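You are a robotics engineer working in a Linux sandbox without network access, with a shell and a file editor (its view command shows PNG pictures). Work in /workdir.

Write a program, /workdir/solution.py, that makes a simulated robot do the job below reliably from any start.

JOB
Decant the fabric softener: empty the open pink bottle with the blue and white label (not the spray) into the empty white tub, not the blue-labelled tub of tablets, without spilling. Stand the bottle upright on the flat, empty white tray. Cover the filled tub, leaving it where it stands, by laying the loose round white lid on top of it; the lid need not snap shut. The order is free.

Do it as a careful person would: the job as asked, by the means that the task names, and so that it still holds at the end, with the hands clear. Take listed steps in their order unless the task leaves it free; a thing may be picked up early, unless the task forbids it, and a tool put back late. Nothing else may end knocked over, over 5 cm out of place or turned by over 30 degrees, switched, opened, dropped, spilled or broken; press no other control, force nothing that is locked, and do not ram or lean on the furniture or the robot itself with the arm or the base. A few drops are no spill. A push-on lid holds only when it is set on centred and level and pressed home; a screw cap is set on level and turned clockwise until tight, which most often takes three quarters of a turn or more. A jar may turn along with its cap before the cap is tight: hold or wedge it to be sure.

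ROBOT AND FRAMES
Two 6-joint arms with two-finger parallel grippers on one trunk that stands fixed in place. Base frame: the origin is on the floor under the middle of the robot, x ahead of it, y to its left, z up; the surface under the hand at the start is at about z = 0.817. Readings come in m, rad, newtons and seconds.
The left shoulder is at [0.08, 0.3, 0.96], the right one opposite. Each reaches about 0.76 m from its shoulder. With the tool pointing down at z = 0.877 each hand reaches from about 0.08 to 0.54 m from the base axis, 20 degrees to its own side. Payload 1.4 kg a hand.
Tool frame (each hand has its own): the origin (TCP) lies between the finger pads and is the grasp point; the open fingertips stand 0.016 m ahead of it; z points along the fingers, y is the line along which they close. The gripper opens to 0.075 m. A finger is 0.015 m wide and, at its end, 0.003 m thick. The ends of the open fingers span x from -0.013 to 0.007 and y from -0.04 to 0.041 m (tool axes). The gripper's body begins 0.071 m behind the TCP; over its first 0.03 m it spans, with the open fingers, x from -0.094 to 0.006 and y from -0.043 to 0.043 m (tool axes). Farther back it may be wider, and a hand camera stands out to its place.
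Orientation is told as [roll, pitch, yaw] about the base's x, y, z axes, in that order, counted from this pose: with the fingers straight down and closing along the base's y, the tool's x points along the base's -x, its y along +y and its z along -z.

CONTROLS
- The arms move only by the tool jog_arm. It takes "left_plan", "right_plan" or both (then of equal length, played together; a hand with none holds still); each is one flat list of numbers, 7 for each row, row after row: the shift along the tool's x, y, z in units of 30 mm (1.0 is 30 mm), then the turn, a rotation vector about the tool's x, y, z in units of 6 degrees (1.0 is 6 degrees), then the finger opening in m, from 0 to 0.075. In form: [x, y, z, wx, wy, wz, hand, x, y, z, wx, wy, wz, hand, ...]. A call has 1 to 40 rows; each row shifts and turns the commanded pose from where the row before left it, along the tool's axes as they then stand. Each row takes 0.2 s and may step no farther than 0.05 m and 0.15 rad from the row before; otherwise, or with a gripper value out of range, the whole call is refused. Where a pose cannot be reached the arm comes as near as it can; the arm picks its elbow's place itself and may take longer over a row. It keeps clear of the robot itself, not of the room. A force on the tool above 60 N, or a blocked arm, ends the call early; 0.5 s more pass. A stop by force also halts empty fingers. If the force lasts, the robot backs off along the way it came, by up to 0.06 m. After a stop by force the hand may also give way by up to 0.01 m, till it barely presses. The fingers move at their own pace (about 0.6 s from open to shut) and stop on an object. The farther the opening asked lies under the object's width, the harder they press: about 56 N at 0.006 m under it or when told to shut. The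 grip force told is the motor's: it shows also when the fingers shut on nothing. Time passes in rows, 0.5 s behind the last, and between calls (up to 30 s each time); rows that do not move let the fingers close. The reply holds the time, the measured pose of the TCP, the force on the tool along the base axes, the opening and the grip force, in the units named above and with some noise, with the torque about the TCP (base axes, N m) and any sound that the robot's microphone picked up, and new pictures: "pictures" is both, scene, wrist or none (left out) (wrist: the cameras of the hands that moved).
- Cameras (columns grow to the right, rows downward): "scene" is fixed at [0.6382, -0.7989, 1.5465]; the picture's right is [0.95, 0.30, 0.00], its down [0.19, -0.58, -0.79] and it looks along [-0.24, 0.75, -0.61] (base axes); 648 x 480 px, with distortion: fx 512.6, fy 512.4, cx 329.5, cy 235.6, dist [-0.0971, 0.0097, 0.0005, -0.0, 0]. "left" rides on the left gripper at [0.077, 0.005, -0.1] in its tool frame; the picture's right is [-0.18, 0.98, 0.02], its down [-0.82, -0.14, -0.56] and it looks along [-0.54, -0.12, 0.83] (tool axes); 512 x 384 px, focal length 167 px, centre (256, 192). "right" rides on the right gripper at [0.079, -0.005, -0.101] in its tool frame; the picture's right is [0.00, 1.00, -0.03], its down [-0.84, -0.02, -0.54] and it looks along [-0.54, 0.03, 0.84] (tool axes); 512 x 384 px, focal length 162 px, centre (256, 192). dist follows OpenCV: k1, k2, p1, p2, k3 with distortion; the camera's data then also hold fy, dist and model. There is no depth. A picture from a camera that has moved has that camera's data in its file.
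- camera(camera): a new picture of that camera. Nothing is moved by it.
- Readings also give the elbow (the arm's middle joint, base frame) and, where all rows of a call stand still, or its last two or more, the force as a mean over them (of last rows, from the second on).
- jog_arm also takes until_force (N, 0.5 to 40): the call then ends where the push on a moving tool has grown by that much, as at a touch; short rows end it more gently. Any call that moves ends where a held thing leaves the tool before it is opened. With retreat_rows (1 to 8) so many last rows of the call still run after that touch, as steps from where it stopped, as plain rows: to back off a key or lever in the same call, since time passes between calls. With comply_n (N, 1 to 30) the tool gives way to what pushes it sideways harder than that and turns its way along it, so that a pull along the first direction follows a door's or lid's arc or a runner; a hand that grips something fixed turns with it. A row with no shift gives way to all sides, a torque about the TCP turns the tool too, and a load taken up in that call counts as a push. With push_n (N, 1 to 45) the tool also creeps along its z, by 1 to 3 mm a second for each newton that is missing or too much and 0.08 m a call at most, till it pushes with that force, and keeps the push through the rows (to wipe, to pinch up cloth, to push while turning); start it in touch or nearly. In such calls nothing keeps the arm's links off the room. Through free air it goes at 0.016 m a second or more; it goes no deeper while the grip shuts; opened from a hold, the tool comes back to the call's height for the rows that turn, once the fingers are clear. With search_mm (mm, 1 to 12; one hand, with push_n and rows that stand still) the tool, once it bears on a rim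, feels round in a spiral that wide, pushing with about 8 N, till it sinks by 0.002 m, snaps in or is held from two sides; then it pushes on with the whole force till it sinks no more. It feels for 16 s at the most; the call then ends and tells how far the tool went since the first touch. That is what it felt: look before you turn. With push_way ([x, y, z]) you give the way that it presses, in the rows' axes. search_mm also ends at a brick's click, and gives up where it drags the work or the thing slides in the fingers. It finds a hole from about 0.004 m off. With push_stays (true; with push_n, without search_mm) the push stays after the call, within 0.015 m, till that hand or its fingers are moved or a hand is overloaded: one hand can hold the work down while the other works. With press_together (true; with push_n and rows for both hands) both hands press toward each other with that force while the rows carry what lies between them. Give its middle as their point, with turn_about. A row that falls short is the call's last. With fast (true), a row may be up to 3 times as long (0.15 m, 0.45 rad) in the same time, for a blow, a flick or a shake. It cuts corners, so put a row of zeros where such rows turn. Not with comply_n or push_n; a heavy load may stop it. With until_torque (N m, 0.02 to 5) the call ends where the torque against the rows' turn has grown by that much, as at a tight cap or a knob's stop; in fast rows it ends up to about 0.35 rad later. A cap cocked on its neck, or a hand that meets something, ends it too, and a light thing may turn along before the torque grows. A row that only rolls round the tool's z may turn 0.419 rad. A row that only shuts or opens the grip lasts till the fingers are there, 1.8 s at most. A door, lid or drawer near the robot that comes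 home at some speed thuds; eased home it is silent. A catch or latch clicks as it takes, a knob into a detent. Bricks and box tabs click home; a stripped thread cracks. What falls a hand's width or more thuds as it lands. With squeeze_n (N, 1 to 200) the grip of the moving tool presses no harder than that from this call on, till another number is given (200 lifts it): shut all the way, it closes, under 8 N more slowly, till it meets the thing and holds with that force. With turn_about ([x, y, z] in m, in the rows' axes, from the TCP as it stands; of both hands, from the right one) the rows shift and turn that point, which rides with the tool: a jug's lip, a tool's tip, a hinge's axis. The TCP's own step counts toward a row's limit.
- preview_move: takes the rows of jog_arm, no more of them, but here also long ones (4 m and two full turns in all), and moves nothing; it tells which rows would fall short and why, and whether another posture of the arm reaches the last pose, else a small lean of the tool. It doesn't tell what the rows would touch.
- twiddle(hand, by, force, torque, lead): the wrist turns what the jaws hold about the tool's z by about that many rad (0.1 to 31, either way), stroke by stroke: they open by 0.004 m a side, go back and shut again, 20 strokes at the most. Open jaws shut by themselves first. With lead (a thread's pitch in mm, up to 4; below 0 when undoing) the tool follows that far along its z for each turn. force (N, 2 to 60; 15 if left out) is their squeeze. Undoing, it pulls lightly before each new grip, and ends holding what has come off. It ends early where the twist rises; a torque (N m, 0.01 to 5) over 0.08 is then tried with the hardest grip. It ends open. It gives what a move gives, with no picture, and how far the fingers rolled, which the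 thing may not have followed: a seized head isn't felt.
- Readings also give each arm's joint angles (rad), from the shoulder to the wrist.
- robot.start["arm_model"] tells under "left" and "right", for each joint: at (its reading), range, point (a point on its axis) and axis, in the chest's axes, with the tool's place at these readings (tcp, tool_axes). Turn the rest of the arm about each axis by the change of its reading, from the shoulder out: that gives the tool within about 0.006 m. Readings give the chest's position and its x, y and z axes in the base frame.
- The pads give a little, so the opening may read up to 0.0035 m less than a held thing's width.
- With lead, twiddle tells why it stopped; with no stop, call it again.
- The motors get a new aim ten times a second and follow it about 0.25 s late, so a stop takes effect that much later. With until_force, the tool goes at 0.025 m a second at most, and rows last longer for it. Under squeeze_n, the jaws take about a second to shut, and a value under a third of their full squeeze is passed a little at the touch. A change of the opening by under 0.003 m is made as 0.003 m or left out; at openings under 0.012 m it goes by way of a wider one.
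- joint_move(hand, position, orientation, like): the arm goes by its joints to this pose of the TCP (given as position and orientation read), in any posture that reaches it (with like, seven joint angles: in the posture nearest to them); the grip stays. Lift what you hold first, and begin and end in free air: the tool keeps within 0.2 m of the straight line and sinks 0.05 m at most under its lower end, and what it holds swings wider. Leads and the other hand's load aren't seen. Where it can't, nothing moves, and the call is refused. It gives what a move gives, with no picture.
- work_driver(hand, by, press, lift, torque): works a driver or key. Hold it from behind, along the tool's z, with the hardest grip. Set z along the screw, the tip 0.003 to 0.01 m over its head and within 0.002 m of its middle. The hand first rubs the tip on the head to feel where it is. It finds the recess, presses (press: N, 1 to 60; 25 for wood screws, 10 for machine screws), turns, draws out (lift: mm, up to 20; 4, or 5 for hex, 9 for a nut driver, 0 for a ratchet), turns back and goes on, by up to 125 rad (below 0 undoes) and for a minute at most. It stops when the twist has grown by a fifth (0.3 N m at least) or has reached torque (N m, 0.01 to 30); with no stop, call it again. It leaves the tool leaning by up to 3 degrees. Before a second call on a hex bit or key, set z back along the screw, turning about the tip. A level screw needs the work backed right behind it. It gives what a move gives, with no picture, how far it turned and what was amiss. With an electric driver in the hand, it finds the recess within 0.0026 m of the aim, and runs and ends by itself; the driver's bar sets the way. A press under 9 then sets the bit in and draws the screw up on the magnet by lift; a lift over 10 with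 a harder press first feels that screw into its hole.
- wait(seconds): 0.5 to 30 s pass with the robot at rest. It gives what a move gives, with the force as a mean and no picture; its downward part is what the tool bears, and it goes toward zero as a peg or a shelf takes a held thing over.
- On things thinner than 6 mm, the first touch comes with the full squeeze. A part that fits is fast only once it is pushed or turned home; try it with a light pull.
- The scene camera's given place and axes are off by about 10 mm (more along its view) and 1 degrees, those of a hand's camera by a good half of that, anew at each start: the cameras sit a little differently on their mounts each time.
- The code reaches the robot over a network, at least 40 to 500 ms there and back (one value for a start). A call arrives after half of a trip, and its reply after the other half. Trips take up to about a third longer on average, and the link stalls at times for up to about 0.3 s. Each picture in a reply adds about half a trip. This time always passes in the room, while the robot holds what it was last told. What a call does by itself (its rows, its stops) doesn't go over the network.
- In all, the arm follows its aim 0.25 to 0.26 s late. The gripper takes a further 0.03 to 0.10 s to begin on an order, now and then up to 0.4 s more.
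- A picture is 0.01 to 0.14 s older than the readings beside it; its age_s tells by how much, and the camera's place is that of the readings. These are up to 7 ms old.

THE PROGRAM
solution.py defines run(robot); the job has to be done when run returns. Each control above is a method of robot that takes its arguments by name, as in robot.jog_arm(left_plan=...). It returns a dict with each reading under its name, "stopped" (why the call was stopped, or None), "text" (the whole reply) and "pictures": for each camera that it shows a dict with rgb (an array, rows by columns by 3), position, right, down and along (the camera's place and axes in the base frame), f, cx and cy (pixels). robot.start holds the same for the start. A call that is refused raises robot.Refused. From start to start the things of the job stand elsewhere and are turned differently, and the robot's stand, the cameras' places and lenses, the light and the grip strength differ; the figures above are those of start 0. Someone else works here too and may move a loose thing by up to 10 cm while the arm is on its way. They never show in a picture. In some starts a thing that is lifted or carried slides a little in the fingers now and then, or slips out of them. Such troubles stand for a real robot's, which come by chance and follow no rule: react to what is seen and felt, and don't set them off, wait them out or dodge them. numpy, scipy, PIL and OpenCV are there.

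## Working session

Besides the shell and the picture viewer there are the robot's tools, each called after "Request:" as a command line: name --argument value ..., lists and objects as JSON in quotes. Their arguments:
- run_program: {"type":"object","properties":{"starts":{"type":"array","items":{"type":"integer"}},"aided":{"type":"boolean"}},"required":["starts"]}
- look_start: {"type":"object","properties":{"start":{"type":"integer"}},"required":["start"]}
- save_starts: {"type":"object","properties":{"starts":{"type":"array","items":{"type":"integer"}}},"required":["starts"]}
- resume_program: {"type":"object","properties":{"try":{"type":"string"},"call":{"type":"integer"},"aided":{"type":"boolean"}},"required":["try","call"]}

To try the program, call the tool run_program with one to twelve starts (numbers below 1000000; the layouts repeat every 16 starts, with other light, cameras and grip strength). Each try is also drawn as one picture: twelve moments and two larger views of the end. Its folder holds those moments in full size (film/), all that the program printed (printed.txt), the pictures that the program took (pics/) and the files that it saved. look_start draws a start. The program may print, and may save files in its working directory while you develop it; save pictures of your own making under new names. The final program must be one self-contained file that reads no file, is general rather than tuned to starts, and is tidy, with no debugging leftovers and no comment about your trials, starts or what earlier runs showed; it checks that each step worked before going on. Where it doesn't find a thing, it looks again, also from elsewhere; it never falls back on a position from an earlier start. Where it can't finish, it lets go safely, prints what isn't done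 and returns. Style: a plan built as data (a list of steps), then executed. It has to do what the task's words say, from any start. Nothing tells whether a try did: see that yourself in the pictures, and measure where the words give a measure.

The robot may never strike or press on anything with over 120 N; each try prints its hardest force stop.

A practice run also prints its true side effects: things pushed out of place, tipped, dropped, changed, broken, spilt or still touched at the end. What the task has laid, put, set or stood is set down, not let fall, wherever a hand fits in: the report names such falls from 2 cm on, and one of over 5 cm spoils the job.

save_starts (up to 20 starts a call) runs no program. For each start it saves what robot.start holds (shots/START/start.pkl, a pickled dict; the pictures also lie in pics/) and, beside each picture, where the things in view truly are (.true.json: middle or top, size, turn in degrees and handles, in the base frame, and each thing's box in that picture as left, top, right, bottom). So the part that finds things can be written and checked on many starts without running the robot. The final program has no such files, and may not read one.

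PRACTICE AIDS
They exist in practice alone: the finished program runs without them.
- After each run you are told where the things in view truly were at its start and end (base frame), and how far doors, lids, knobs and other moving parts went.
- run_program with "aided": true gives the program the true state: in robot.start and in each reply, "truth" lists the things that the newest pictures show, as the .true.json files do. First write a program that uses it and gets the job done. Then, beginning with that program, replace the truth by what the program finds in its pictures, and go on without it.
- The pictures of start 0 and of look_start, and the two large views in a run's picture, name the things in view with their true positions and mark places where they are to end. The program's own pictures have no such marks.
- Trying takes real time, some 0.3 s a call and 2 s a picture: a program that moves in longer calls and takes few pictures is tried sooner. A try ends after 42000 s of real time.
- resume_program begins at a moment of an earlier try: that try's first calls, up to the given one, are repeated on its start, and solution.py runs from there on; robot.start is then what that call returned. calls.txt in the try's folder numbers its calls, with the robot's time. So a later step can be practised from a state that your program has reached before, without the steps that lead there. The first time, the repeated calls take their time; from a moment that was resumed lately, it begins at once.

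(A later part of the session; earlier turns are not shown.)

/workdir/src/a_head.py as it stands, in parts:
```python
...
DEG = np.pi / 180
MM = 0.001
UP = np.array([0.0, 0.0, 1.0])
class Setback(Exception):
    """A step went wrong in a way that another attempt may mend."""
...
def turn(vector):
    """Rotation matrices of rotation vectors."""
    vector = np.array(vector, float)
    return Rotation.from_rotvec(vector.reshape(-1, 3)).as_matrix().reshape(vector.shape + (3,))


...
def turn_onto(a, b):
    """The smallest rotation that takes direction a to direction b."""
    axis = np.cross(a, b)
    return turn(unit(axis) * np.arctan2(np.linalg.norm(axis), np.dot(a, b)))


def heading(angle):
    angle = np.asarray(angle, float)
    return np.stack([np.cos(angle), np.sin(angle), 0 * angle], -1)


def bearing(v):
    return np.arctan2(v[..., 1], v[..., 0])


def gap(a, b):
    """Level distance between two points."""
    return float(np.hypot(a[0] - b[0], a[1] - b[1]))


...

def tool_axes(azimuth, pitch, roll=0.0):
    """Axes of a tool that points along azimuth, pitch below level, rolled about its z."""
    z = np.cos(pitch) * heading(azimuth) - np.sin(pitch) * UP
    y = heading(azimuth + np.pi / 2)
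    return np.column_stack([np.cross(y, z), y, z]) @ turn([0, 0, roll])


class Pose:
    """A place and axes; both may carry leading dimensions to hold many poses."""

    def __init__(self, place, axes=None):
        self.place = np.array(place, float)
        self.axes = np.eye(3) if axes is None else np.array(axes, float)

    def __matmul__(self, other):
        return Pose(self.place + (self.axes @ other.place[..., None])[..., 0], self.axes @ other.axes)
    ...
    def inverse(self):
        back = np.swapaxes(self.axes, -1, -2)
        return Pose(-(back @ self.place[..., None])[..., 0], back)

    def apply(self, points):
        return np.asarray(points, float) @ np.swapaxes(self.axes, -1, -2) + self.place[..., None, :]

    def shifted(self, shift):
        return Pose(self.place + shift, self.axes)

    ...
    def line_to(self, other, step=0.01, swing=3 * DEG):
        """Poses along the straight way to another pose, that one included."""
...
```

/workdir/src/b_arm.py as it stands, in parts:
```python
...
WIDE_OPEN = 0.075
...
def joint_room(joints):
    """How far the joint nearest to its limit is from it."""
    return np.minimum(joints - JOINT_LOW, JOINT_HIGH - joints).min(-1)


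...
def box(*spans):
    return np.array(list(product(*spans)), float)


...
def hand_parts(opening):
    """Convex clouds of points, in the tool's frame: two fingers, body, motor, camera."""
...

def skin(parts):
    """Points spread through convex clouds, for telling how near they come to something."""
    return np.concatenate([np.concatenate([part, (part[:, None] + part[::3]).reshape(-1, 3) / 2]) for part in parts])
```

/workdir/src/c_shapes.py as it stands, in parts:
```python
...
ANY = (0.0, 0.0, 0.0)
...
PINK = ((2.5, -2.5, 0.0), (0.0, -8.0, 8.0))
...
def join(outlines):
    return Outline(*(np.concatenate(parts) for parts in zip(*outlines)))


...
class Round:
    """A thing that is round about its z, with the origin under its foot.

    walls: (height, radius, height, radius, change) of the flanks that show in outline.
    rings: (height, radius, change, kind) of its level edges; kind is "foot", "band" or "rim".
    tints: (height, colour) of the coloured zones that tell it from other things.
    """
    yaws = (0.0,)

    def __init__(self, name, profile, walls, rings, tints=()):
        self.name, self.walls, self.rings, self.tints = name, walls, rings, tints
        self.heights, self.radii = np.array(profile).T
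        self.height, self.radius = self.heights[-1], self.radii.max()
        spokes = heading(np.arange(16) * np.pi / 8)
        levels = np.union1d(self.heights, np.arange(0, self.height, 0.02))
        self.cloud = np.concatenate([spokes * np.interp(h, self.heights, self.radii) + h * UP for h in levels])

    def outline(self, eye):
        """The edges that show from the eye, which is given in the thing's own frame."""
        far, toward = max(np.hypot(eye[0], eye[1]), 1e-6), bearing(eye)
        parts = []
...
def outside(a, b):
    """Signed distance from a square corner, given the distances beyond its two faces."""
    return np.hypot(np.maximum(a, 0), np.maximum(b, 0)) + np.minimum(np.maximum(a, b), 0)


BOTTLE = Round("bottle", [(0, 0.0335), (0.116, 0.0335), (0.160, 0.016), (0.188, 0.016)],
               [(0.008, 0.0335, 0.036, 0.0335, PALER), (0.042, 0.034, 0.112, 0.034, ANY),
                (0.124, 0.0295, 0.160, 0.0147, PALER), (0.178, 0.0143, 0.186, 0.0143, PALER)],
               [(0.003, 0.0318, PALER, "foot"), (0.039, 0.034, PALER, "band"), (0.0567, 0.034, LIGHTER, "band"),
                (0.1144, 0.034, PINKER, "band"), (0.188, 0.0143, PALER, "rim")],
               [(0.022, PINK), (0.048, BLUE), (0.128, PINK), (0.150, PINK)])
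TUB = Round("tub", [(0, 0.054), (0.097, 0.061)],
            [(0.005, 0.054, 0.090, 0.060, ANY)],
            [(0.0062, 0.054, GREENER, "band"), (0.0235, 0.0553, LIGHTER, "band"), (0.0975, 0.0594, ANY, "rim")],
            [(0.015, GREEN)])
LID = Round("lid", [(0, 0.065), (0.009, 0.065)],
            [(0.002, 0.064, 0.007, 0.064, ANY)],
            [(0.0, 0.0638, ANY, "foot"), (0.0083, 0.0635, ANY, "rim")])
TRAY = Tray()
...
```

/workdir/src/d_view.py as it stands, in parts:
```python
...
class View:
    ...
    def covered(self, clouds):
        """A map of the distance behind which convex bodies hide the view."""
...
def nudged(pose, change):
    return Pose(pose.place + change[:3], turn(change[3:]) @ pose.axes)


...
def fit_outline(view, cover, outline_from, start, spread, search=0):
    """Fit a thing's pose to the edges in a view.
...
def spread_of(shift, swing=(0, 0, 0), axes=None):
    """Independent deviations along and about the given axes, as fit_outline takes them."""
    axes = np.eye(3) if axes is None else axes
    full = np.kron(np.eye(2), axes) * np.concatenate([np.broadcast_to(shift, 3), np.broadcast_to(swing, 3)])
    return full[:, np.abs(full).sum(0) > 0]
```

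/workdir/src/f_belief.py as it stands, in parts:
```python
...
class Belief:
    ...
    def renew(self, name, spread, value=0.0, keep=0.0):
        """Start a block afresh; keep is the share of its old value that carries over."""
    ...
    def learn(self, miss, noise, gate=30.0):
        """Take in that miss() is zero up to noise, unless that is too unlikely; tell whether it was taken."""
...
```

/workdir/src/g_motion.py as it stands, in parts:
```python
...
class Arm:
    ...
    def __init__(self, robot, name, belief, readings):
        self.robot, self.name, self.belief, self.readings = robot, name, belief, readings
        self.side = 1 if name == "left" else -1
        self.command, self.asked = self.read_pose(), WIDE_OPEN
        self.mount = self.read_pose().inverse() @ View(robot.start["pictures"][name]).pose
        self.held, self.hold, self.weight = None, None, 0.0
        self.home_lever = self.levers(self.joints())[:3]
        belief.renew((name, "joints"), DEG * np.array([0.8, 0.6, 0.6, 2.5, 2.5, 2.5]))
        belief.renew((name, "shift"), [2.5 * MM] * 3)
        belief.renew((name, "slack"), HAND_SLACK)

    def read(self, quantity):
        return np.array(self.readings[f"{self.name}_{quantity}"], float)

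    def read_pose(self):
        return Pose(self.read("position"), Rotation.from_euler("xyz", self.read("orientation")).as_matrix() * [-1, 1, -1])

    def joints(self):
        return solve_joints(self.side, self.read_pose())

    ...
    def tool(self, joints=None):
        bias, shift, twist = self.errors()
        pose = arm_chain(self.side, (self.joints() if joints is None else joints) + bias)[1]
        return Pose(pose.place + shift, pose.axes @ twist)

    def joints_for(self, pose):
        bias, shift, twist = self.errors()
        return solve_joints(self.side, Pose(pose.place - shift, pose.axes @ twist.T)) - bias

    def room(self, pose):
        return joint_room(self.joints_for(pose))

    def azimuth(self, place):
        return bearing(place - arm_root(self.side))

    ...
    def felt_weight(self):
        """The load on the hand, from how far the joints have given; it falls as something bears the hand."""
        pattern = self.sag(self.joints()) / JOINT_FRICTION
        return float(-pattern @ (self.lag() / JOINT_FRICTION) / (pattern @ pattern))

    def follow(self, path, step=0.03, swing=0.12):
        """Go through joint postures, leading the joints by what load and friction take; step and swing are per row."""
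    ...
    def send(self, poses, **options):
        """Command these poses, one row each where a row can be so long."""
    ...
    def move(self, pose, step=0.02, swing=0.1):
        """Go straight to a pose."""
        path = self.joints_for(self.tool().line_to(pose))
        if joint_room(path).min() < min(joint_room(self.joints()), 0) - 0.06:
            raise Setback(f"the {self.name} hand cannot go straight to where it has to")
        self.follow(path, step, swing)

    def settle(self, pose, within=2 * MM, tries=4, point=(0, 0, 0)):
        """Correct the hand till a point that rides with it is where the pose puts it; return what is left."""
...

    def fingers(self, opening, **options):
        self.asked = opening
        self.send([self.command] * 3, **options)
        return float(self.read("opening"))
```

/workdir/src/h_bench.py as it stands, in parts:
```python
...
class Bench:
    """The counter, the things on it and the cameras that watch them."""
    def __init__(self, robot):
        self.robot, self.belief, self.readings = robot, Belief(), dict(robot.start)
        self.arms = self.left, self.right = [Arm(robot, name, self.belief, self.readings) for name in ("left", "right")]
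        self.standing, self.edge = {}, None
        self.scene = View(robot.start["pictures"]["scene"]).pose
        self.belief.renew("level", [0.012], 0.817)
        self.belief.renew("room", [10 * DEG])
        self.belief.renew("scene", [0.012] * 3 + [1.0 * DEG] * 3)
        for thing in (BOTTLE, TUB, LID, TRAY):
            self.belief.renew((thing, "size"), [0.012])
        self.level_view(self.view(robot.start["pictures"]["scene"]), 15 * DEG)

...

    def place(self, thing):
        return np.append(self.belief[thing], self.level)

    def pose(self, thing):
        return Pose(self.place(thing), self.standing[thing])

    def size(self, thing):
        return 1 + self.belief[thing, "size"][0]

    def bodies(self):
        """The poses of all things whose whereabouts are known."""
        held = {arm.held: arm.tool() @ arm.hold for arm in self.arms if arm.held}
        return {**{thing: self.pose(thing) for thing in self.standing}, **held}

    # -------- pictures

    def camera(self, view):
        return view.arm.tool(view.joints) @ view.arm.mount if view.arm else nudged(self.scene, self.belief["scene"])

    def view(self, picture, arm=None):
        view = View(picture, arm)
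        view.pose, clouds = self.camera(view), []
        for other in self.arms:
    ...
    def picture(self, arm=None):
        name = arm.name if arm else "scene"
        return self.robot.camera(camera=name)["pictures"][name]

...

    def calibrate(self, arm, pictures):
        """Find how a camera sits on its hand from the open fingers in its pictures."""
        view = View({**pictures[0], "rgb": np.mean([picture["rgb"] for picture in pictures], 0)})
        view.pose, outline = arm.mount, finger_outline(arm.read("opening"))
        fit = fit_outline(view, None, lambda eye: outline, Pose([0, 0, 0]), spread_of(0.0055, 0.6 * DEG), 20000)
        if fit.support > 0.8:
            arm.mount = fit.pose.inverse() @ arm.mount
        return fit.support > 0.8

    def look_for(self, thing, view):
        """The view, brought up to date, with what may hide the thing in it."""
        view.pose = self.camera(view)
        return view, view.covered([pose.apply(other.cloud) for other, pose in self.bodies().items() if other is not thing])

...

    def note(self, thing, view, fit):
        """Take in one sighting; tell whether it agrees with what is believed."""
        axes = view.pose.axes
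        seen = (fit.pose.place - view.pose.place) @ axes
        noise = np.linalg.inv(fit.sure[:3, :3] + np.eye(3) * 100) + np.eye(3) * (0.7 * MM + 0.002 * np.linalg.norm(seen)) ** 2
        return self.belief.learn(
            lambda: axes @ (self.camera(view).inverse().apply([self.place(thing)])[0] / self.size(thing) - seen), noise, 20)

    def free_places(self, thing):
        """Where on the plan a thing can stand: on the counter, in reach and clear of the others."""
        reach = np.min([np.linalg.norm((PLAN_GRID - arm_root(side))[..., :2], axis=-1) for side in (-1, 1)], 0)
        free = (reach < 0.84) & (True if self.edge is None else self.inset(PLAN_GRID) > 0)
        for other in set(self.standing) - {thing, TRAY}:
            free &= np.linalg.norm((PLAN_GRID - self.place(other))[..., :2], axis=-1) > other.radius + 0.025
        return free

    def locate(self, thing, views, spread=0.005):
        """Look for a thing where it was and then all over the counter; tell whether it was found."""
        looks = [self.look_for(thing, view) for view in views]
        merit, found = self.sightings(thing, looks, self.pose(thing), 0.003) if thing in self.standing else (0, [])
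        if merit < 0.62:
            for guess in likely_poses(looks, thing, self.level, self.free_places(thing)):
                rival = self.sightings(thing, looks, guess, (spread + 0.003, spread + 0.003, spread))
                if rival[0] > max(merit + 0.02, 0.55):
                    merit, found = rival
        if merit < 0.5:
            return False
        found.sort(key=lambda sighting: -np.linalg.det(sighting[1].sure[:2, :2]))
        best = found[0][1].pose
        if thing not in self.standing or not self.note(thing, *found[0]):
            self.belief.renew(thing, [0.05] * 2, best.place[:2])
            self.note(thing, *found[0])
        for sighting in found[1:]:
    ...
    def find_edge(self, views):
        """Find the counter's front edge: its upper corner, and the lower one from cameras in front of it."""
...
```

```bash
cd /workdir && python3 - <<'E'
s=open('src/b_arm.py').read()
a=s.index('def skin')
s=s[:a]+'''def skin(parts):
    """Points spread through convex clouds, for telling how near they come to something."""
    points = np.concatenate(parts + [(part[:, None] + part).reshape(-1, 3) / 2 for part in parts if len(part) < 20])
    return points[np.unique(np.round(points / 0.01), axis=0, return_index=True)[1]]


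'''
open('src/b_arm.py','w').write(s)
s=open('src/g_motion.py').read()
s=s.replace("self.held, self.hold, self.weight = None, None, 0.0","self.held, self.first_hold, self.weight = None, None, 0.0")
s=s.replace('''    def room(self, pose):''','''    def hold(self):
        """The held thing's pose in the tool's frame."""
        return self.first_hold @ nudged(Pose([0, 0, 0]), self.belief[self.name, "hold"])

    def room(self, pose):''')
open('src/g_motion.py','w').write(s)
s=open('src/h_bench.py').read()
a=s.index("    def place(self, thing):"); b=s.index("    # -------- pictures")
s=s[:a]+'''    def holder(self, thing):
        return next((arm for arm in self.arms if arm.held is thing), None)

    def other(self, arm):
        return self.right if arm is self.left else self.left

    def pose(self, thing):
        arm = self.holder(thing)
        if arm:
            return arm.tool() @ arm.hold()
        return Pose(np.append(self.belief[thing], self.level), self.standing[thing])

    def place(self, thing):
        return self.pose(thing).place

    def size(self, thing):
        return 1 + self.belief[thing, "size"][0]

    def clearance(self, points, ignore=()):
        """How far each cloud of points keeps from the counter and from the things that stand on it."""
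        distances = [outside(-self.inset(points), points[..., 2] - self.level)]
        for thing in self.standing:
            if thing not in ignore:
                pose = self.pose(thing)
                distances.append(thing.distance((points - pose.place) @ pose.axes))
        return np.min(distances, axis=(0, -1))

'''+s[b:]
s=s.replace('''        return view, view.covered([pose.apply(other.cloud) for other, pose in self.bodies().items() if other is not thing])''','''        known = [*self.standing, *(arm.held for arm in self.arms if arm.held)]
        return view, view.covered([self.pose(other).apply(other.cloud) for other in known if other not in (thing, TRAY)])''')
a=s.index("    def note(self"); b=s.index("    def free_places")
s=s[:a]+'''    def note(self, thing, view, fit):
        """Take in one sighting; tell whether it agrees with what is believed."""
        count = 6 if self.holder(thing) else 3
        least = [0.7 * MM + 0.002 * np.linalg.norm(fit.pose.place - view.pose.place)] * 3 + [0.4 * DEG] * 3
        noise = np.linalg.inv(fit.sure[:count, :count] + np.eye(count)) + np.diag(least[:count]) ** 2

        def miss():
            local = self.camera(view).inverse() @ self.pose(thing)
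            pose = view.pose @ Pose(local.place / self.size(thing), local.axes)
            return np.append(pose.place - fit.pose.place, np.cross(fit.pose.axes[:, 2], pose.axes[:, 2]))[:count]

        return self.belief.learn(miss, noise, 14 + 2 * count)

    def check_hold(self, arm, views):
        """Measure anew how a thing lies in the hand; tell whether it is still there."""
        thing, found = arm.held, []
        for view in views:
            pose, look = self.pose(thing), self.look_for(thing, view)
            fits = [fit_outline(*look, thing.outline, pose, scale * spread_of(*np.split(thing.play, 2), pose.axes), count)
                    for scale, count in ((1, 500), (3, 8000))]
            fit = fits[int(fits[1].support > fits[0].support + 0.06)]
            found += [(view, fit)] if fit.shown > 0.35 and fit.support > 0.45 else []
        arm.first_hold = arm.hold()
        self.belief.renew((arm.name, "hold"), thing.play)
        if found and not self.note(thing, *found[0]):
            self.belief.renew((arm.name, "hold"), 6 * thing.play)
            self.note(thing, *found[0])
        for sighting in found[1:]:
            self.note(thing, *sighting)
        return bool(found)

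'''+s[b:]
open('src/h_bench.py','w').write(s)
s=open('src/c_shapes.py').read()
s=s.replace('''    """
    yaws = (0.0,)

    def __init__(self, name, profile, walls, rings, tints=()):
        self.name, self.walls, self.rings, self.tints = name, walls, rings, tints
''','''    play: how much it may have shifted (mm) and turned (degrees) in the fingers between two looks.
    """
    yaws = (0.0,)

    def __init__(self, name, profile, walls, rings, tints=(), play=(0,) * 6):
        self.name, self.walls, self.rings, self.tints = name, walls, rings, tints
        self.play = np.array(play) * np.repeat([MM, DEG], 3)
''')
s=s.replace("(0.150, PINK)])","(0.150, PINK)], play=(4, 2, 3, 1, 2.5, 0))").replace('''(0.0083, 0.0635, ANY, "rim")])''','''(0.0083, 0.0635, ANY, "rim")], play=(2.5, 2.5, 2.5, 2, 2, 0))''')
open('src/c_shapes.py','w').write(s)
E
cat > src/i_moves.py <<'E'
# ---------------------------------------------------------------- getting about

CARRY_HEIGHT = 0.065


def bulk(arm, opening=None):
    """Points on the hand and on what it holds, in the tool's frame."""
    hand = skin(hand_parts(arm.read("opening") if opening is None else opening))
    return np.vstack([hand, arm.hold().apply(arm.held.cloud)]) if arm.held else hand


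def options(*choices):
    """Every combination of the choices, one array for each."""
    return box(*choices).T


def choose(bench, arm, poses, cost, points, ignore=(), least=0.006):
    """The index and the cost of the best row of poses that is all in reach and free, or None."""
    room = arm.room(poses).min(1)
    rows = np.flatnonzero(room > 0.02)
    cost = cost[rows] + 100 * np.maximum(0.16 - room[rows], 0) ** 2
    rows, cost = (values[np.argsort(cost)[:150]] for values in (rows, cost))
    free = bench.clearance(poses[rows].apply(points), ignore).min(1)
    cost = np.where(free > least, cost + 100 * np.maximum(least + 0.015 - free, 0), np.inf)
    return (rows[cost.argmin()], cost.min()) if np.isfinite(cost).any() else None


def travel(bench, arm, goal):
    """Take the hand to a pose through free air, rising over what is in the way."""
    start, points = arm.tool(), bulk(arm)
    wanted = min(0.03, *(bench.clearance(end.apply(points)) - 0.003 for end in (start, goal)))
    high = max(start.place[2], goal.place[2])
    routes = [[start, goal]] + [[start, *(end.shifted((high + rise - end.place[2]) * UP) for end in (start, goal)), goal]
                                for rise in (0.0, 0.04, 0.08, 0.12, 0.16, 0.22)]
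    for route, straight in product(routes, (False, True)):
        legs = zip(route, route[1:])
        path = np.vstack([arm.joints_for(a.line_to(b)) if straight else
                          np.linspace(arm.joints_for(a), arm.joints_for(b), 30) for a, b in legs])
        tools = arm.tool(path)
        upright = arm.held is not BOTTLE or (tools @ arm.hold()).tilt().max() < bench.pose(BOTTLE).tilt() + 8 * DEG
        in_reach = joint_room(path).min() > min(joint_room(arm.joints()), 0) - 0.02
        if upright and in_reach and bench.clearance(tools.apply(points)).min() > wanted:
            return arm.follow(path, *((0.025, 0.1) if arm.held else (0.045, 0.14)))
    raise Setback(f"the {arm.name} hand has no free way")


def rest_pose(arm):
    return Pose([0.30, 0.38 * arm.side, 1.05], tool_axes(-15 * DEG * arm.side, 58 * DEG))


def survey_pose(arm):
    return Pose([0.45, 0.20 * arm.side, 1.075], tool_axes(-14 * DEG * arm.side, 63 * DEG))


def rest(bench, arm):
    if np.linalg.norm(arm.tool().place - rest_pose(arm).place) > 0.02:
        travel(bench, arm, rest_pose(arm))


def look_over(bench, arm, place, short, height):
    """Bring an empty hand about so far short of a place and so high over the counter, and look."""
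    back, rise, pitch = options(np.arange(0, 0.25, 0.02), np.arange(0, 0.16, 0.03), np.arange(40, 76, 5) * DEG)
    way = arm.azimuth(place)
    poses = Pose(np.append(place[:2], bench.level) - np.outer(short + back, heading(way)) + np.outer(height + rise, UP),
                 tool_axes(way, pitch))
    best = choose(bench, arm, poses[:, None], 20 * (back + rise) + np.abs(pitch - 65 * DEG), bulk(arm), least=0.025)
    travel(bench, arm, poses[best[0]] if best else survey_pose(arm))
    return bench.look(arm)


def confirm(bench, thing, views):
    """See the thing again; return how far it is from where it was taken to be."""
    before = bench.place(thing)
    if not bench.locate(thing, views):
        raise Setback(f"the {thing.name} is not where it was")
    return gap(before, bench.place(thing))


def grasp(bench, arm, thing, squeeze):
    """Shut the fingers on a thing that stands between them."""
    pose = bench.pose(thing)
    arm.fingers(0.0, squeeze_n=squeeze)
    arm.held, arm.first_hold = thing, arm.tool().inverse() @ pose
    bench.belief.renew((arm.name, "hold"), thing.play)
    del bench.standing[thing]
    feel_grip(bench, arm)


def let_go(bench, arm):
    """Count the held thing as standing where it is now."""
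    bench.belief.renew(arm.held, [0.004] * 2, bench.place(arm.held)[:2])
    bench.standing[arm.held] = np.eye(3)
    arm.held, arm.weight = None, 0.0


def feel_grip(bench, arm):
    thing = arm.held
    narrowest, widest = GRIP_WIDTHS[thing]
    if not narrowest < arm.read("opening") < widest:
        let_go(bench, arm)
        raise Setback(f"the {thing.name} is not in the fingers")


def see_grip(bench, arm, views):
    feel_grip(bench, arm)
    bench.check_hold(arm, views)


GRIP_WIDTHS = {BOTTLE: (0.02, 0.073), LID: (0.002, 0.02)}


# ---------------------------------------------------------------- step: look round

def prepare_cameras(bench):
    """Raise both hands and learn how their cameras sit and point."""
    for arm in bench.arms:
        if not arm.calibrated:
            pictures = [bench.robot.start["pictures"][arm.name]]
            for pose in (survey_pose(arm), rest_pose(arm)):
                arm.move(pose, 0.045, 0.14)
                pictures.append(bench.picture(arm))
            arm.calibrated = any(bench.calibrate(arm, some) for some in (pictures, pictures[1:], pictures[:2]))
            bench.look(arm, 10 * DEG)


def cameras_ready(bench):
    return all(arm.calibrated for arm in bench.arms)


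def survey(bench):
    """Find everything that is not in a hand, from the fixed camera and from both hands."""
    views = [bench.look()]
    for arm in bench.arms:
        arm.move(survey_pose(arm), 0.045, 0.14)
        views.append(bench.look(arm))
    bench.find_edge(views)
    for thing, spread in ((BOTTLE, 0.01), (TUB, 0.005), (LID, 0.005), (TRAY, 0.005)):
        bench.locate(thing, views, spread)
    bench.find_edge([bench.look_for(None, view)[0] for view in views])


def all_found(bench):
    return len(bench.standing) == 4


E
cat > src/j_bottle.py <<'E'
# ---------------------------------------------------------------- steps: the bottle

BOTTLE_SQUEEZE = 32
STAND_OFF = 0.075
FULL_TILT, LEAST_TILT = 130 * DEG, 121 * DEG


def pouring_poses(tub, way, spin, tilt):
    """The bottle's poses as it tips toward a heading, with its lip kept low over the tub."""
    way, spin, tilt = (value[..., None] for value in np.broadcast_arrays(way, spin, tilt))
    ahead = heading(way[..., 0])
    lean = turn(np.cross(UP, ahead) * tilt)
    above = np.interp(tilt / DEG, [0, 45, 60, 75, 90, 130], [0.165, 0.112, 0.078, 0.05, 0.038, 0.04])
    short = np.interp(tilt / DEG, [0, 45, 95, 130], [0.11, 0.02, 0.02, 0.008])
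    lip = tub + (TUB.height + above) * UP - short * ahead
    return Pose(lip, lean) @ Pose(-BOTTLE.radii[-1] * ahead - BOTTLE.height * UP, turn((way + spin) * UP))


def plan_pour(bench, arm, hold, tilt):
    """The cost, heading and spin of the easiest way to tip the bottle that far over the tub, or None."""
    tub = bench.place(TUB)
    way, spin = options(np.arange(-120, -39, 5) * DEG * arm.side + arm.azimuth(tub),
                        np.arange(10, 91, 5) * DEG * arm.side - bearing(hold.axes[2]))
    tilts = np.append(np.array([0, 45, 70, 90, 108]) * DEG, tilt)
    poses = pouring_poses(tub, way[:, None], spin[:, None], tilts) @ hold.inverse()
    best = choose(bench, arm, poses, -arm.room(poses).min(1), skin(hand_parts(2 * BOTTLE.radius)), [BOTTLE])
    return best and (best[1], way[best[0]], spin[best[0]])


def backed_off(pose, distance=STAND_OFF):
    return pose.shifted(-distance * heading(bearing(pose.axes[..., 2])) + 0.2 * distance * UP)


def plan_grasp(bench, arm, foot, to_pour):
    """The cost and the pose of the best grasp round the body of a bottle that stands there, or None."""
    plans = []
    for pitch, height in ((14, 0.098), (19, 0.09), (24, 0.085), (30, 0.085), (38, 0.085)):
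        swerve = np.arange(-60, 61, 6) * DEG
        poses = Pose(np.tile(foot + height * UP, (len(swerve), 1)), tool_axes(arm.azimuth(foot) + swerve, pitch * DEG))
        best = choose(bench, arm, stack(poses, backed_off(poses), poses.shifted(CARRY_HEIGHT * UP)),
                      np.abs(swerve) + abs(pitch - 20) / 30, skin(hand_parts(WIDE_OPEN)), [BOTTLE])
        if best:
            pose = poses[best[0]]
            pour_plan = plan_pour(bench, arm, pose.inverse() @ Pose(foot), LEAST_TILT + 3 * DEG) if to_pour else [0]
            plans += [(best[1] + pour_plan[0], pose)] if pour_plan else []
    return min(plans, key=lambda plan: plan[0], default=None)


def pick_bottle(bench, arm, to_pour):
    """Take the bottle round its body and lift it."""
    rest(bench, bench.other(arm))
    foot = bench.place(BOTTLE)
    plan = plan_grasp(bench, arm, foot, to_pour)
    if not plan:
        raise Setback(f"the {arm.name} hand cannot get round the bottle")
    arm.asked = WIDE_OPEN
    travel(bench, arm, backed_off(plan[1]))
    for distance in (0.045, 0.0):
        if confirm(bench, BOTTLE, [bench.look(arm)]) > 0.015:
            raise Setback("the bottle has been moved")
        pose = backed_off(plan[1].shifted(bench.place(BOTTLE) - foot), distance - 0.002)
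        arm.move(pose, 0.012)
        arm.settle(pose)
    if confirm(bench, BOTTLE, [bench.look(arm)]) > 0.008:
        raise Setback("the bottle has been moved")
    grasp(bench, arm, BOTTLE, BOTTLE_SQUEEZE)
    for rise in (0.02, 0.04, CARRY_HEIGHT):
        arm.move(pose.shifted(rise * UP), 0.012)
        weigh(arm)
    arm.settle(pose.shifted(CARRY_HEIGHT * UP), 0.006)
    see_grip(bench, arm, [bench.look(arm)])


def weigh(arm):
    arm.weight = float(np.clip(arm.felt_weight(), 0, 8))


def upright_poses(arm, feet, ways):
    """Tool poses, pointing these ways, that hold the bottle upright on these places."""
    return Pose(feet, turn(np.multiply.outer(ways - bearing(arm.hold().axes[2]), UP))) @ arm.hold().inverse()


def plan_standing(bench, arm, feet, cost):
    """The best of these places to stand the held bottle on and the tool's heading there, or None."""
    index, swerve = options(range(len(feet)), np.arange(-48, 49, 12) * DEG)
    index = index.astype(int)
    ways = arm.azimuth(feet[index]) + swerve
    poses = upright_poses(arm, feet[index], ways)
    best = choose(bench, arm, stack(poses, backed_off(poses), poses.shifted(CARRY_HEIGHT * UP)),
                  cost[index] + np.abs(swerve), skin(hand_parts(WIDE_OPEN)), least=0.002)
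    return best and (feet[index[best[0]]], ways[best[0]])


def set_bottle_down(bench, arm, foot, way):
    """Lower the bottle till it bears on what is under it, let go and draw the hand back."""
    arm.move(upright_poses(arm, foot + 0.02 * UP, way), 0.015)
    see_grip(bench, arm, [bench.look(arm)])
    pose = upright_poses(arm, foot, way)
    arm.settle(pose.shifted(0.012 * UP), 0.003)
    for _ in range(12):
        before = arm.tool().place[2]
        arm.move(Pose(np.append(pose.place[:2], before - 0.005), pose.axes), 0.005)
        if arm.tool().place[2] > before - 0.002 and before < pose.place[2] + 0.005:
            break
    if arm.tool().place[2] > pose.place[2] + 0.01:
        arm.move(pose.shifted(CARRY_HEIGHT * UP))
        raise Setback("the bottle has met something before it stood")
    arm.unload()
    let_go(bench, arm)
    arm.fingers(WIDE_OPEN)
    arm.move(backed_off(arm.tool()), 0.012)


def park_bottle(bench, arm, next_arm, to_pour):
    """Stand the bottle on a free part of the counter from which the next arm can take it."""
    inset, along = options(np.arange(0.06, 0.17, 0.025), np.arange(-0.3, 0.31, 0.025))
    feet = bench.edge + np.column_stack([inset, along, 0 * inset]) @ bench.room.T + bench.level * UP
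    free = np.min([thing.distance((feet - bench.place(thing)) @ bench.standing[thing]) for thing in bench.standing], 0)
    cost = 5 * np.abs(feet[:, 1]) + 40 * np.maximum(0.1 - free, 0)
    good = [k for k in np.argsort(cost)[:16] if free[k] > 0.05 and plan_grasp(bench, next_arm, feet[k], to_pour)]
    plan = good and plan_standing(bench, arm, feet[good], cost[good])
    if not plan:
        raise Setback("there is no free place to stand the bottle")
    travel(bench, arm, upright_poses(arm, plan[0] + CARRY_HEIGHT * UP, plan[1]))
    set_bottle_down(bench, arm, *plan)


def take_bottle(bench):
    """Get the bottle into the hand that can best pour from it."""
    if not bench.holder(BOTTLE):
        plans = [(plan[0] + (arm is bench.right), arm) for arm in bench.arms
                 if (plan := plan_grasp(bench, arm, bench.place(BOTTLE), True))]
        if plans:
            return pick_bottle(bench, min(plans, key=lambda plan: plan[0])[1], True)
        pick_bottle(bench, bench.nearer_arm(BOTTLE), False)
    if not ready_to_pour(bench):
        park_bottle(bench, bench.holder(BOTTLE), bench.nearer_arm(TUB), True)
        pick_bottle(bench, bench.nearer_arm(TUB), True)


def ready_to_pour(bench):
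    arm = bench.holder(BOTTLE)
    return bool(arm and arm.hold().inverse().place[2] < 0.112 and plan_pour(bench, arm, arm.hold(), LEAST_TILT))


def pour(bench):
    """Tip the bottle over the tub a little at a time, let it drain and right it again."""
    arm = bench.holder(BOTTLE)
    plans = [(plan[0] - 10 * tilt, tilt, *plan[1:]) for tilt in np.linspace(LEAST_TILT, FULL_TILT, 4)
             if (plan := plan_pour(bench, arm, arm.hold(), tilt))]
    _, most, way, spin = min(plans)
    tub, reached = bench.place(TUB), 0.0

    def tools(tilt):
        return pouring_poses(tub, way, spin, tilt) @ arm.hold().inverse()

    travel(bench, arm, tools(0.0))
    try:
        for count, tilt in enumerate(np.append([0, 25 * DEG], np.linspace(45 * DEG, most, 22))):
            arm.follow(arm.joints_for(tools(np.linspace(reached, tilt, int((tilt - reached) / 0.08) + 2)[1:])), 0.02, 0.06)
            reached = tilt
            feel_grip(bench, arm)
            weigh(arm)
            if count % 3 == 2 or count == 0:
                see_grip(bench, arm, [bench.look(arm)])
                if bench.locate(TUB, [bench.look(bench.other(arm)), bench.look()]) and gap(tub, bench.place(TUB)) > 0.012:
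                    raise Setback("the tub has been moved")
            arm.settle(tools(tilt), 0.005, 2, arm.hold().apply([BOTTLE.height * UP])[0])
        bench.readings.update(bench.robot.wait(seconds=4))
        bench.drained = bench.pose(BOTTLE).tilt() > LEAST_TILT - 3 * DEG
    finally:
        if arm.held:
            arm.follow(arm.joints_for(tools(np.linspace(reached, 0, 30))), 0.025, 0.1)


def bottle_emptied(bench):
    return bench.drained


def tray_places(bench):
    """Places on the tray's floor for the bottle's foot, and a cost that favours the middle."""
    x, y = options(*(np.linspace(-1, 1, 5) * (half - BOTTLE.radius - 0.02) for half in TRAY.half))
    return bench.pose(TRAY).apply(np.column_stack([x, y, 0 * x + TRAY.floor])), 40 * np.hypot(x, y)


def stand_bottle(bench):
    """Stand the bottle on the tray, passing it to the other hand if the tray is out of this one's reach."""
    arm, nearer = bench.holder(BOTTLE), bench.nearer_arm(TRAY)
    if arm and not plan_standing(bench, arm, *tray_places(bench)):
        park_bottle(bench, arm, nearer, False)
    if not bench.holder(BOTTLE):
        pick_bottle(bench, nearer, False)
    arm = bench.holder(BOTTLE)
    plan = plan_standing(bench, arm, *tray_places(bench))
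    if not plan:
        raise Setback("the tray is out of reach")
    tray, (foot, way) = bench.place(TRAY), plan
    travel(bench, arm, upright_poses(arm, foot + CARRY_HEIGHT * UP, way))
    if confirm(bench, TRAY, [bench.look(arm), bench.look(bench.other(arm)), bench.look()]) > 0.015:
        raise Setback("the tray has been moved")
    set_bottle_down(bench, arm, foot + bench.place(TRAY) - tray, way)


def bottle_on_tray(bench):
    if bench.holder(BOTTLE):
        return False
    views = bench.look_all()
    bench.locate(TRAY, views)
    if not bench.locate(BOTTLE, views):
        return False
    return TRAY.distance(bench.pose(TRAY).inverse().apply([bench.place(BOTTLE) - UP]))[0] < -BOTTLE.radius


E
cat > src/k_lid.py <<'E'
# ---------------------------------------------------------------- steps: the lid

LID_SQUEEZE, LID_OPENING, LID_LEAN = 22, 0.036, 8 * DEG


def plan_pinch(bench, arm):
    """A pose with one finger over and one under the lid's overhanging edge, or None."""
    swerve, pitch, roll = options(np.arange(-48, 49, 4) * DEG, np.arange(4, 31, 2) * DEG, (-np.pi / 2, np.pi / 2))
    inward = bench.room[:, 0]
    edge = bench.place(LID) - LID.radius * inward + LID.height / 2 * UP
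    edge += min(0.002, -0.022 - bench.inset(edge)) * inward
    poses = Pose(np.tile(edge, (len(roll), 1)), tool_axes(bearing(inward) + swerve, pitch, roll))
    best = choose(bench, arm, stack(poses, poses.shifted(-0.04 * inward + 0.04 * UP), poses.shifted(-0.03 * inward)),
                  6 * pitch + np.abs(swerve) + (roll * arm.side > 0), skin(hand_parts(LID_OPENING)), [LID], 0.0)
    return best and poses[best[0]]


def take_lid(bench):
    """Pinch the lid where it overhangs the counter and lift it."""
    if bench.holder(LID):
        return
    arm = bench.nearer_arm(LID)
    rest(bench, bench.other(arm))
    view = look_over(bench, arm, bench.place(LID), 0.0, 0.13)
    confirm(bench, LID, [view, bench.look()])
    bench.find_edge([bench.look_for(None, view)[0]])
    lid, pose, inward = bench.place(LID), plan_pinch(bench, arm), bench.room[:, 0]
    if not pose:
        raise Setback("no hand gets at the lid's edge")
    arm.asked = LID_OPENING
    travel(bench, arm, pose.shifted(-0.04 * inward + 0.04 * UP))
    if confirm(bench, LID, [bench.look(arm), bench.look()]) > 0.012:
        raise Setback("the lid has been moved")
    pose = pose.shifted(bench.place(LID) - lid)
    for goal in (pose.shifted(-0.03 * inward), pose):
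        arm.move(goal, 0.012)
        arm.settle(goal)
    grasp(bench, arm, LID, LID_SQUEEZE)
    hold = arm.first_hold
    pinched = turn_onto(hold.axes[:, 2], [0, np.sign(hold.axes[1, 2]), 0])
    arm.first_hold = Pose(pinched @ hold.place * [1, 0, 1], pinched @ hold.axes) @ Pose(-LID.height / 2 * UP)
    arm.move(pose.shifted(CARRY_HEIGHT * UP), 0.012)
    see_grip(bench, arm, [bench.look(), bench.look(arm)])


def lid_in_hand(bench):
    return bench.holder(LID) is not None


def laying_poses(bench, arm, ways):
    """Tool poses that hook the lid's far side over the tub's rim, with the lower finger just above the rim."""
    ahead = heading(ways)
    spin = ways - bearing(-arm.hold().inverse().place)
    middle = bench.place(TUB) + (TUB.height * bench.size(TUB) + 0.003) * UP + 0.004 * ahead
    return Pose(middle, turn(LID_LEAN * np.cross(UP, ahead)) @ turn(np.multiply.outer(spin, UP))) @ arm.hold().inverse()


def lay_lid(bench):
    """Lay the lid on the tub, far side first, and draw the fingers out from under its near side."""
    arm = bench.holder(LID)
    watcher = bench.other(arm)
    confirm(bench, TUB, [look_over(bench, watcher, bench.place(TUB), 0.17, 0.22), bench.look()])
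    ways = arm.azimuth(bench.place(TUB)) + np.arange(-90, 91, 5) * DEG
    poses = laying_poses(bench, arm, ways)
    poses = stack(poses, poses.shifted(0.04 * UP), poses.shifted(-0.05 * heading(ways)))
    best = choose(bench, arm, poses, -arm.room(poses).min(1), skin(hand_parts(0.02)), [TUB])
    if not best:
        raise Setback("the tub is out of reach of the hand that holds the lid")
    way = ways[best[0]]
    travel(bench, arm, laying_poses(bench, arm, way).shifted(0.04 * UP))
    for rise in (0.014, 0.0):
        views = [bench.look(watcher), bench.look(), bench.look(arm)]
        see_grip(bench, arm, views)
        if confirm(bench, TUB, views) > 0.015:
            raise Setback("the tub has been moved")
        pose = laying_poses(bench, arm, way).shifted(rise * UP)
        arm.move(pose, 0.008)
        arm.settle(pose, 1.5 * MM, 5, arm.hold().place)
    arm.fingers(0.017)
    let_go(bench, arm)
    del bench.standing[LID]
    arm.move(pose.shifted(-0.05 * heading(way)), 0.005)
    rest(bench, arm)


def tub_covered(bench):
    return True


E
cat > src/l_plan.py <<'E'
# ---------------------------------------------------------------- the plan

def clear_hands(bench):
    for arm in bench.arms:
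        rest(bench, arm)


def hands_clear(bench):
    return all(not arm.held and bench.clearance(arm.tool().apply(bulk(arm))) > 0.05 for arm in bench.arms)


Step = namedtuple("Step", "aim action check")

PLAN = [
    Step("set up the hands' cameras", prepare_cameras, cameras_ready),
    Step("find the bottle, the tub, the lid and the tray", survey, all_found),
    Step("take up the bottle", take_bottle, ready_to_pour),
    Step("empty the bottle into the tub", pour, bottle_emptied),
    Step("stand the bottle on the tray", stand_bottle, bottle_on_tray),
    Step("take up the lid", take_lid, lid_in_hand),
    Step("lay the lid on the tub", lay_lid, tub_covered),
    Step("bring the hands clear", clear_hands, hands_clear),
]


def run(robot):
    bench = Bench(robot)
    for step in PLAN:
        for attempt in range(3):
            try:
                step.action(bench)
                if step.check(bench):
                    break
            except Setback as setback:
                print(setback)
        else:
            print("not done:", step.aim)
            return
E
python3 - <<'E'
s=open('src/a_head.py').read()
a=s.index('def tool_axes'); b=s.index('class Pose')
s=s[:a]+'''def tool_axes(azimuth, pitch, roll=0.0):
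    """Axes of a tool that points along azimuth, pitch below level, rolled about its z."""
    angles = np.stack(np.broadcast_arrays(azimuth, pitch + np.pi / 2, roll), -1)
    return Rotation.from_euler("ZYZ", angles).as_matrix()


'''+s[b:]
s+='''def stack(*poses):
    """Rows of poses from equally long lists of them."""
    return Pose(np.stack([pose.place for pose in poses], 1), np.stack([pose.axes for pose in poses], 1))


'''
open('src/a_head.py','w').write(s)
s=open('src/g_motion.py').read()
s=s.replace('''    def fingers(self''','''    def unload(self):
        """Command the pose that the hand is at, so that it neither bears nor presses on what it holds."""
        self.weight = 0.0
        self.send(self.command.line_to(self.read_pose()))

    def fingers(self''').replace("self.command, self.asked = self.read_pose(), WIDE_OPEN","self.command, self.asked, self.calibrated = self.read_pose(), WIDE_OPEN, False")
open('src/g_motion.py','w').write(s)
s=open('src/h_bench.py').read()
s=s.replace('''    def pose(self, thing):''','''    def nearer_arm(self, thing):
        return self.left if self.place(thing)[1] > 0 else self.right

    def pose(self, thing):''').replace("self.standing, self.edge = {}, None","self.standing, self.edge, self.drained = {}, None, False")
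s=s.replace('''    def calibrate(''','''    def look_all(self):
        return [self.look(arm) for arm in (*self.arms, None)]

    def calibrate(''')
open('src/h_bench.py','w').write(s)
E
cat > dev/trace.py <<'E'


# ======== development tracing
import pickle as _pk, time as _tm, traceback as _tb, functools as _ft
_NM={'bottle':'pink softener bottle','tub':'soap paste tub','tray':'enamel soap tray','lid':'lid'}
class _Spy:
    def __init__(s,r): s.r=r; s.start=r.start; s.Refused=r.Refused; s.log=[('start',{},r.start,None)]; s.T={}; s.bench=None; s.out=open('trace.txt','w'); s.t=0; s.see(r.start)
    def see(s,r):
        for x in r.get('truth') or []: s.T[x['name']]=x
        s.t=r.get('time',s.t)
    def __getattr__(s,n):
        def f(**k):
            b=s.bench; r=getattr(s.r,n)(**k); s.see(r); s.log.append((n,k,r,None))
            for l in r['text'].split('\n'):
                if n!='camera' and l and not l.startswith(('left','right','chest','time')): s.p('   !!',l[:160])
            return r
        return f
    def p(s,*a): print('%3d %5.1f'%(len(s.log)-1,s.t),*a,file=s.out,flush=True)
    def err(s,th):
        b=s.bench
        if th not in b.standing and not b.holder(th): return ''
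        P=b.pose(th); c=P.apply([th.height/2*UP])[0]; t=s.T.get(_NM[th.name])
        return '%s tilt %.1f'%(np.round(c,3),P.tilt()/DEG)+(' err %s ttilt %s'%(np.round((c-t['centre'])*1000),t.get('tilt')) if t else '')
_S=None
def _wrap(o,n,post):
    f=o[n] if isinstance(o,dict) else getattr(o,n)
    @_ft.wraps(f)
    def g(*a,**k):
        r=f(*a,**k); post(r,*a); return r
    o.__setitem__(n,g) if isinstance(o,dict) else setattr(o,n,g)
_N=[]; _F=[]
def _note(r,b,th,v,f): _N.append('%s%.2f/%.1f%s'%(v.arm.name[0] if v.arm else 's',f.support,f.shown,'' if r else 'X')); _F.append((v.index,v.arm.name if v.arm else 'scene',th.name,v.pose.place,v.pose.axes,f.pose.place,f.pose.axes,f.support,r))
def _pop(): x=' '.join(_N); _N.clear(); return x
_wrap(Bench,'note',_note)
_wrap(Bench,'view',lambda r,b,*a:(setattr(r,'index',len(_S.log)-1),setattr(_S,'bench',b)))
_wrap(Bench,'locate',lambda r,b,th,*a:_S.p('locate',th.name,r,_pop(),_S.err(th)))
_wrap(Bench,'check_hold',lambda r,b,arm,*a:_S.p('hold',r,_pop(),_S.err(arm.held),'tcp in thing',np.round(arm.hold().inverse().place*1000),np.round(arm.hold().axes[:,2],2),'op',arm.read('opening')))
_wrap(Arm,'settle',lambda r,arm,*a:_S.p('settle',arm.name,'%.1f'%(r*1000),'w %.1f'%arm.felt_weight(),'room %.2f'%joint_room(arm.joints())))
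_wrap(Arm,'fingers',lambda r,arm,*a:_S.p('fingers',arm.name,r,np.round(arm.tool().place,3),'az %.0f pitch %.0f'%(bearing(arm.tool().axes[:,2])/DEG,-np.arcsin(arm.tool().axes[2,2])/DEG),arm.read('grip_force')))
_wrap(Arm,'unload',lambda r,arm,*a:_S.p('unload',_S.err(arm.held)))
_wrap(Setback,'__init__',lambda r,e,*a:_S.p('SETBACK',*a))
def _step(f):
    def g(b):
        _S.p('>>',f.__name__); r=f(b)
        if r is not None: _S.p('<<',f.__name__,r)
        return r
    return g
PLAN=[s._replace(action=_step(s.action),check=_step(s.check)) for s in PLAN]
_run=run
def run(robot):
    global _S
    _S=_Spy(robot); t0=_tm.process_time()
    try: _run(_S)
    except Exception: _S.p(_tb.format_exc()); print(_tb.format_exc()[-600:])
    finally:
        _S.p('cpu',round(_tm.process_time()-t0)); _pk.dump(_S.log,open('log.pkl','wb')); _pk.dump(_F,open('fits.pkl','wb'))
E
cat > dev/build.sh <<'E'
#!/bin/sh
# ./build.sh [extra dev files...]  (no args: final program)
cd /workdir; cat src/*.py > solution.py; for f in "$@"; do cat dev/$f >> solution.py; done; python3 -c "exec(open('/workdir/solution.py').read())"
E
chmod +x dev/build.sh; mv dev/trace.py dev/spy.py; dev/build.sh spy.py; wc solution.py
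```

```text
 1519  8416 72016 solution.py
```

Request:
run_program --starts '[0]' --aided true

```text
start 0: the program ran to its end; ended at 21 s after 15 calls; force stops 0; side effects: none; picture: runs/008_start0/film.png
truly, at the start (base frame, m): pink softener bottle middle [0.628, 0.057, 0.911], turned 9.0 degrees; soap paste tub middle [0.509, -0.071, 0.866], turned 144.0 degrees; enamel soap tray middle [0.615, 0.24, 0.825], turned 156.0 degrees; lid middle [0.465, -0.332, 0.822], turned 175.0 degrees; scrub brush middle [0.701, -0.168, 0.836], turned -150.0 degrees; jaw of peg tray one middle [0.774, 0.192, 0.826], turned to -0.0 degrees (shut 0.0, open 17.0); red clothes peg middle [0.783, 0.188, 0.826], turned -98.0 degrees; jaw of peg tray two middle [0.766, 0.101, 0.826], turned to -0.0 degrees (shut 0.0, open 17.0); jaw of peg tray three middle [0.804, 0.189, 0.826], turned to -0.0 degrees (shut 0.0, open 17.0); beige clothes peg middle [0.776, 0.099, 0.826], turned -93.0 degrees; green clothes peg middle [0.813, 0.186, 0.826], turned -95.0 degrees; tablet drawer middle [0.698, 0.516, 0.646], slid to 0.0 (shut 0.0, open 0.368); wad of soap ends middle [0.762, -0.559, 0.839], turned -95.0 degrees
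truly, at the end (base frame, m): pink softener bottle middle [0.628, 0.057, 0.911], turned 9.0 degrees; soap paste tub middle [0.509, -0.071, 0.866], turned 144.0 degrees; enamel soap tray middle [0.615, 0.24, 0.825], turned 156.0 degrees; lid middle [0.465, -0.332, 0.822], turned 175.0 degrees; scrub brush middle [0.701, -0.168, 0.836], turned -150.0 degrees; jaw of peg tray one middle [0.774, 0.192, 0.826], turned to -0.0 degrees (shut 0.0, open 17.0); jaw of peg tray two middle [0.766, 0.101, 0.826], turned to -0.0 degrees (shut 0.0, open 17.0); red clothes peg middle [0.783, 0.188, 0.826], turned -98.0 degrees; beige clothes peg middle [0.776, 0.099, 0.826], turned -93.0 degrees; jaw of peg tray three middle [0.804, 0.189, 0.826], turned to -0.0 degrees (shut 0.0, open 17.0); jaw of peg tray four middle [0.797, 0.099, 0.826], turned to -0.0 degrees (shut 0.0, open 17.0); green clothes peg middle [0.813, 0.186, 0.826], turned -95.0 degrees; blue soap bar middle [0.789, -0.042, 0.832], turned -94.0 degrees; yellow clothes peg middle [0.806, 0.096, 0.826], turned -97.0 degrees
truly, parts that move: jaw of peg tray one turns from 0 (shut) to 17 (open) degrees: -0 at the start, -0 to -0 on the way, -0 at the end; jaw of peg tray two turns from 0 (shut) to 17 (open) degrees: -0 at the start, -0 to -0 on the way, -0 at the end; jaw of peg tray three turns from 0 (shut) to 17 (open) degrees: -0 at the start, -0 to -0 on the way, -0 at the end; tablet drawer slides from 0 (shut) to 368 (open) mm: 0 at the start, 0 to 0 on the way, 0 at the end; jaw of peg tray four turns from 0 (shut) to 17 (open) degrees: -0 at the start, -0 to -0 on the way, -0 at the end
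~~~~~~~~~~~~~~^^^^^^^^^^^^^^^^^^^^^^^^^^^^^
  File "solution.py", line 623, in learn
    state, residue, columns = self.state, miss(), []
                                          ~~~~^^
  File "solution.py", line 909, in miss
    local = self.camera(view).inverse() @ self.pose(thing)
                                          ~~~~~~~~~^^^^^^^
  File "solution.py", line 816, in pose
    return Pose(np.append(self.belief[thing], self.level), self.standing[thing])
                                                           ~~~~~~~~~~~~~^^^^^^^
KeyError: <<run_path>.Round object at 0x7fe0544316a0>
```

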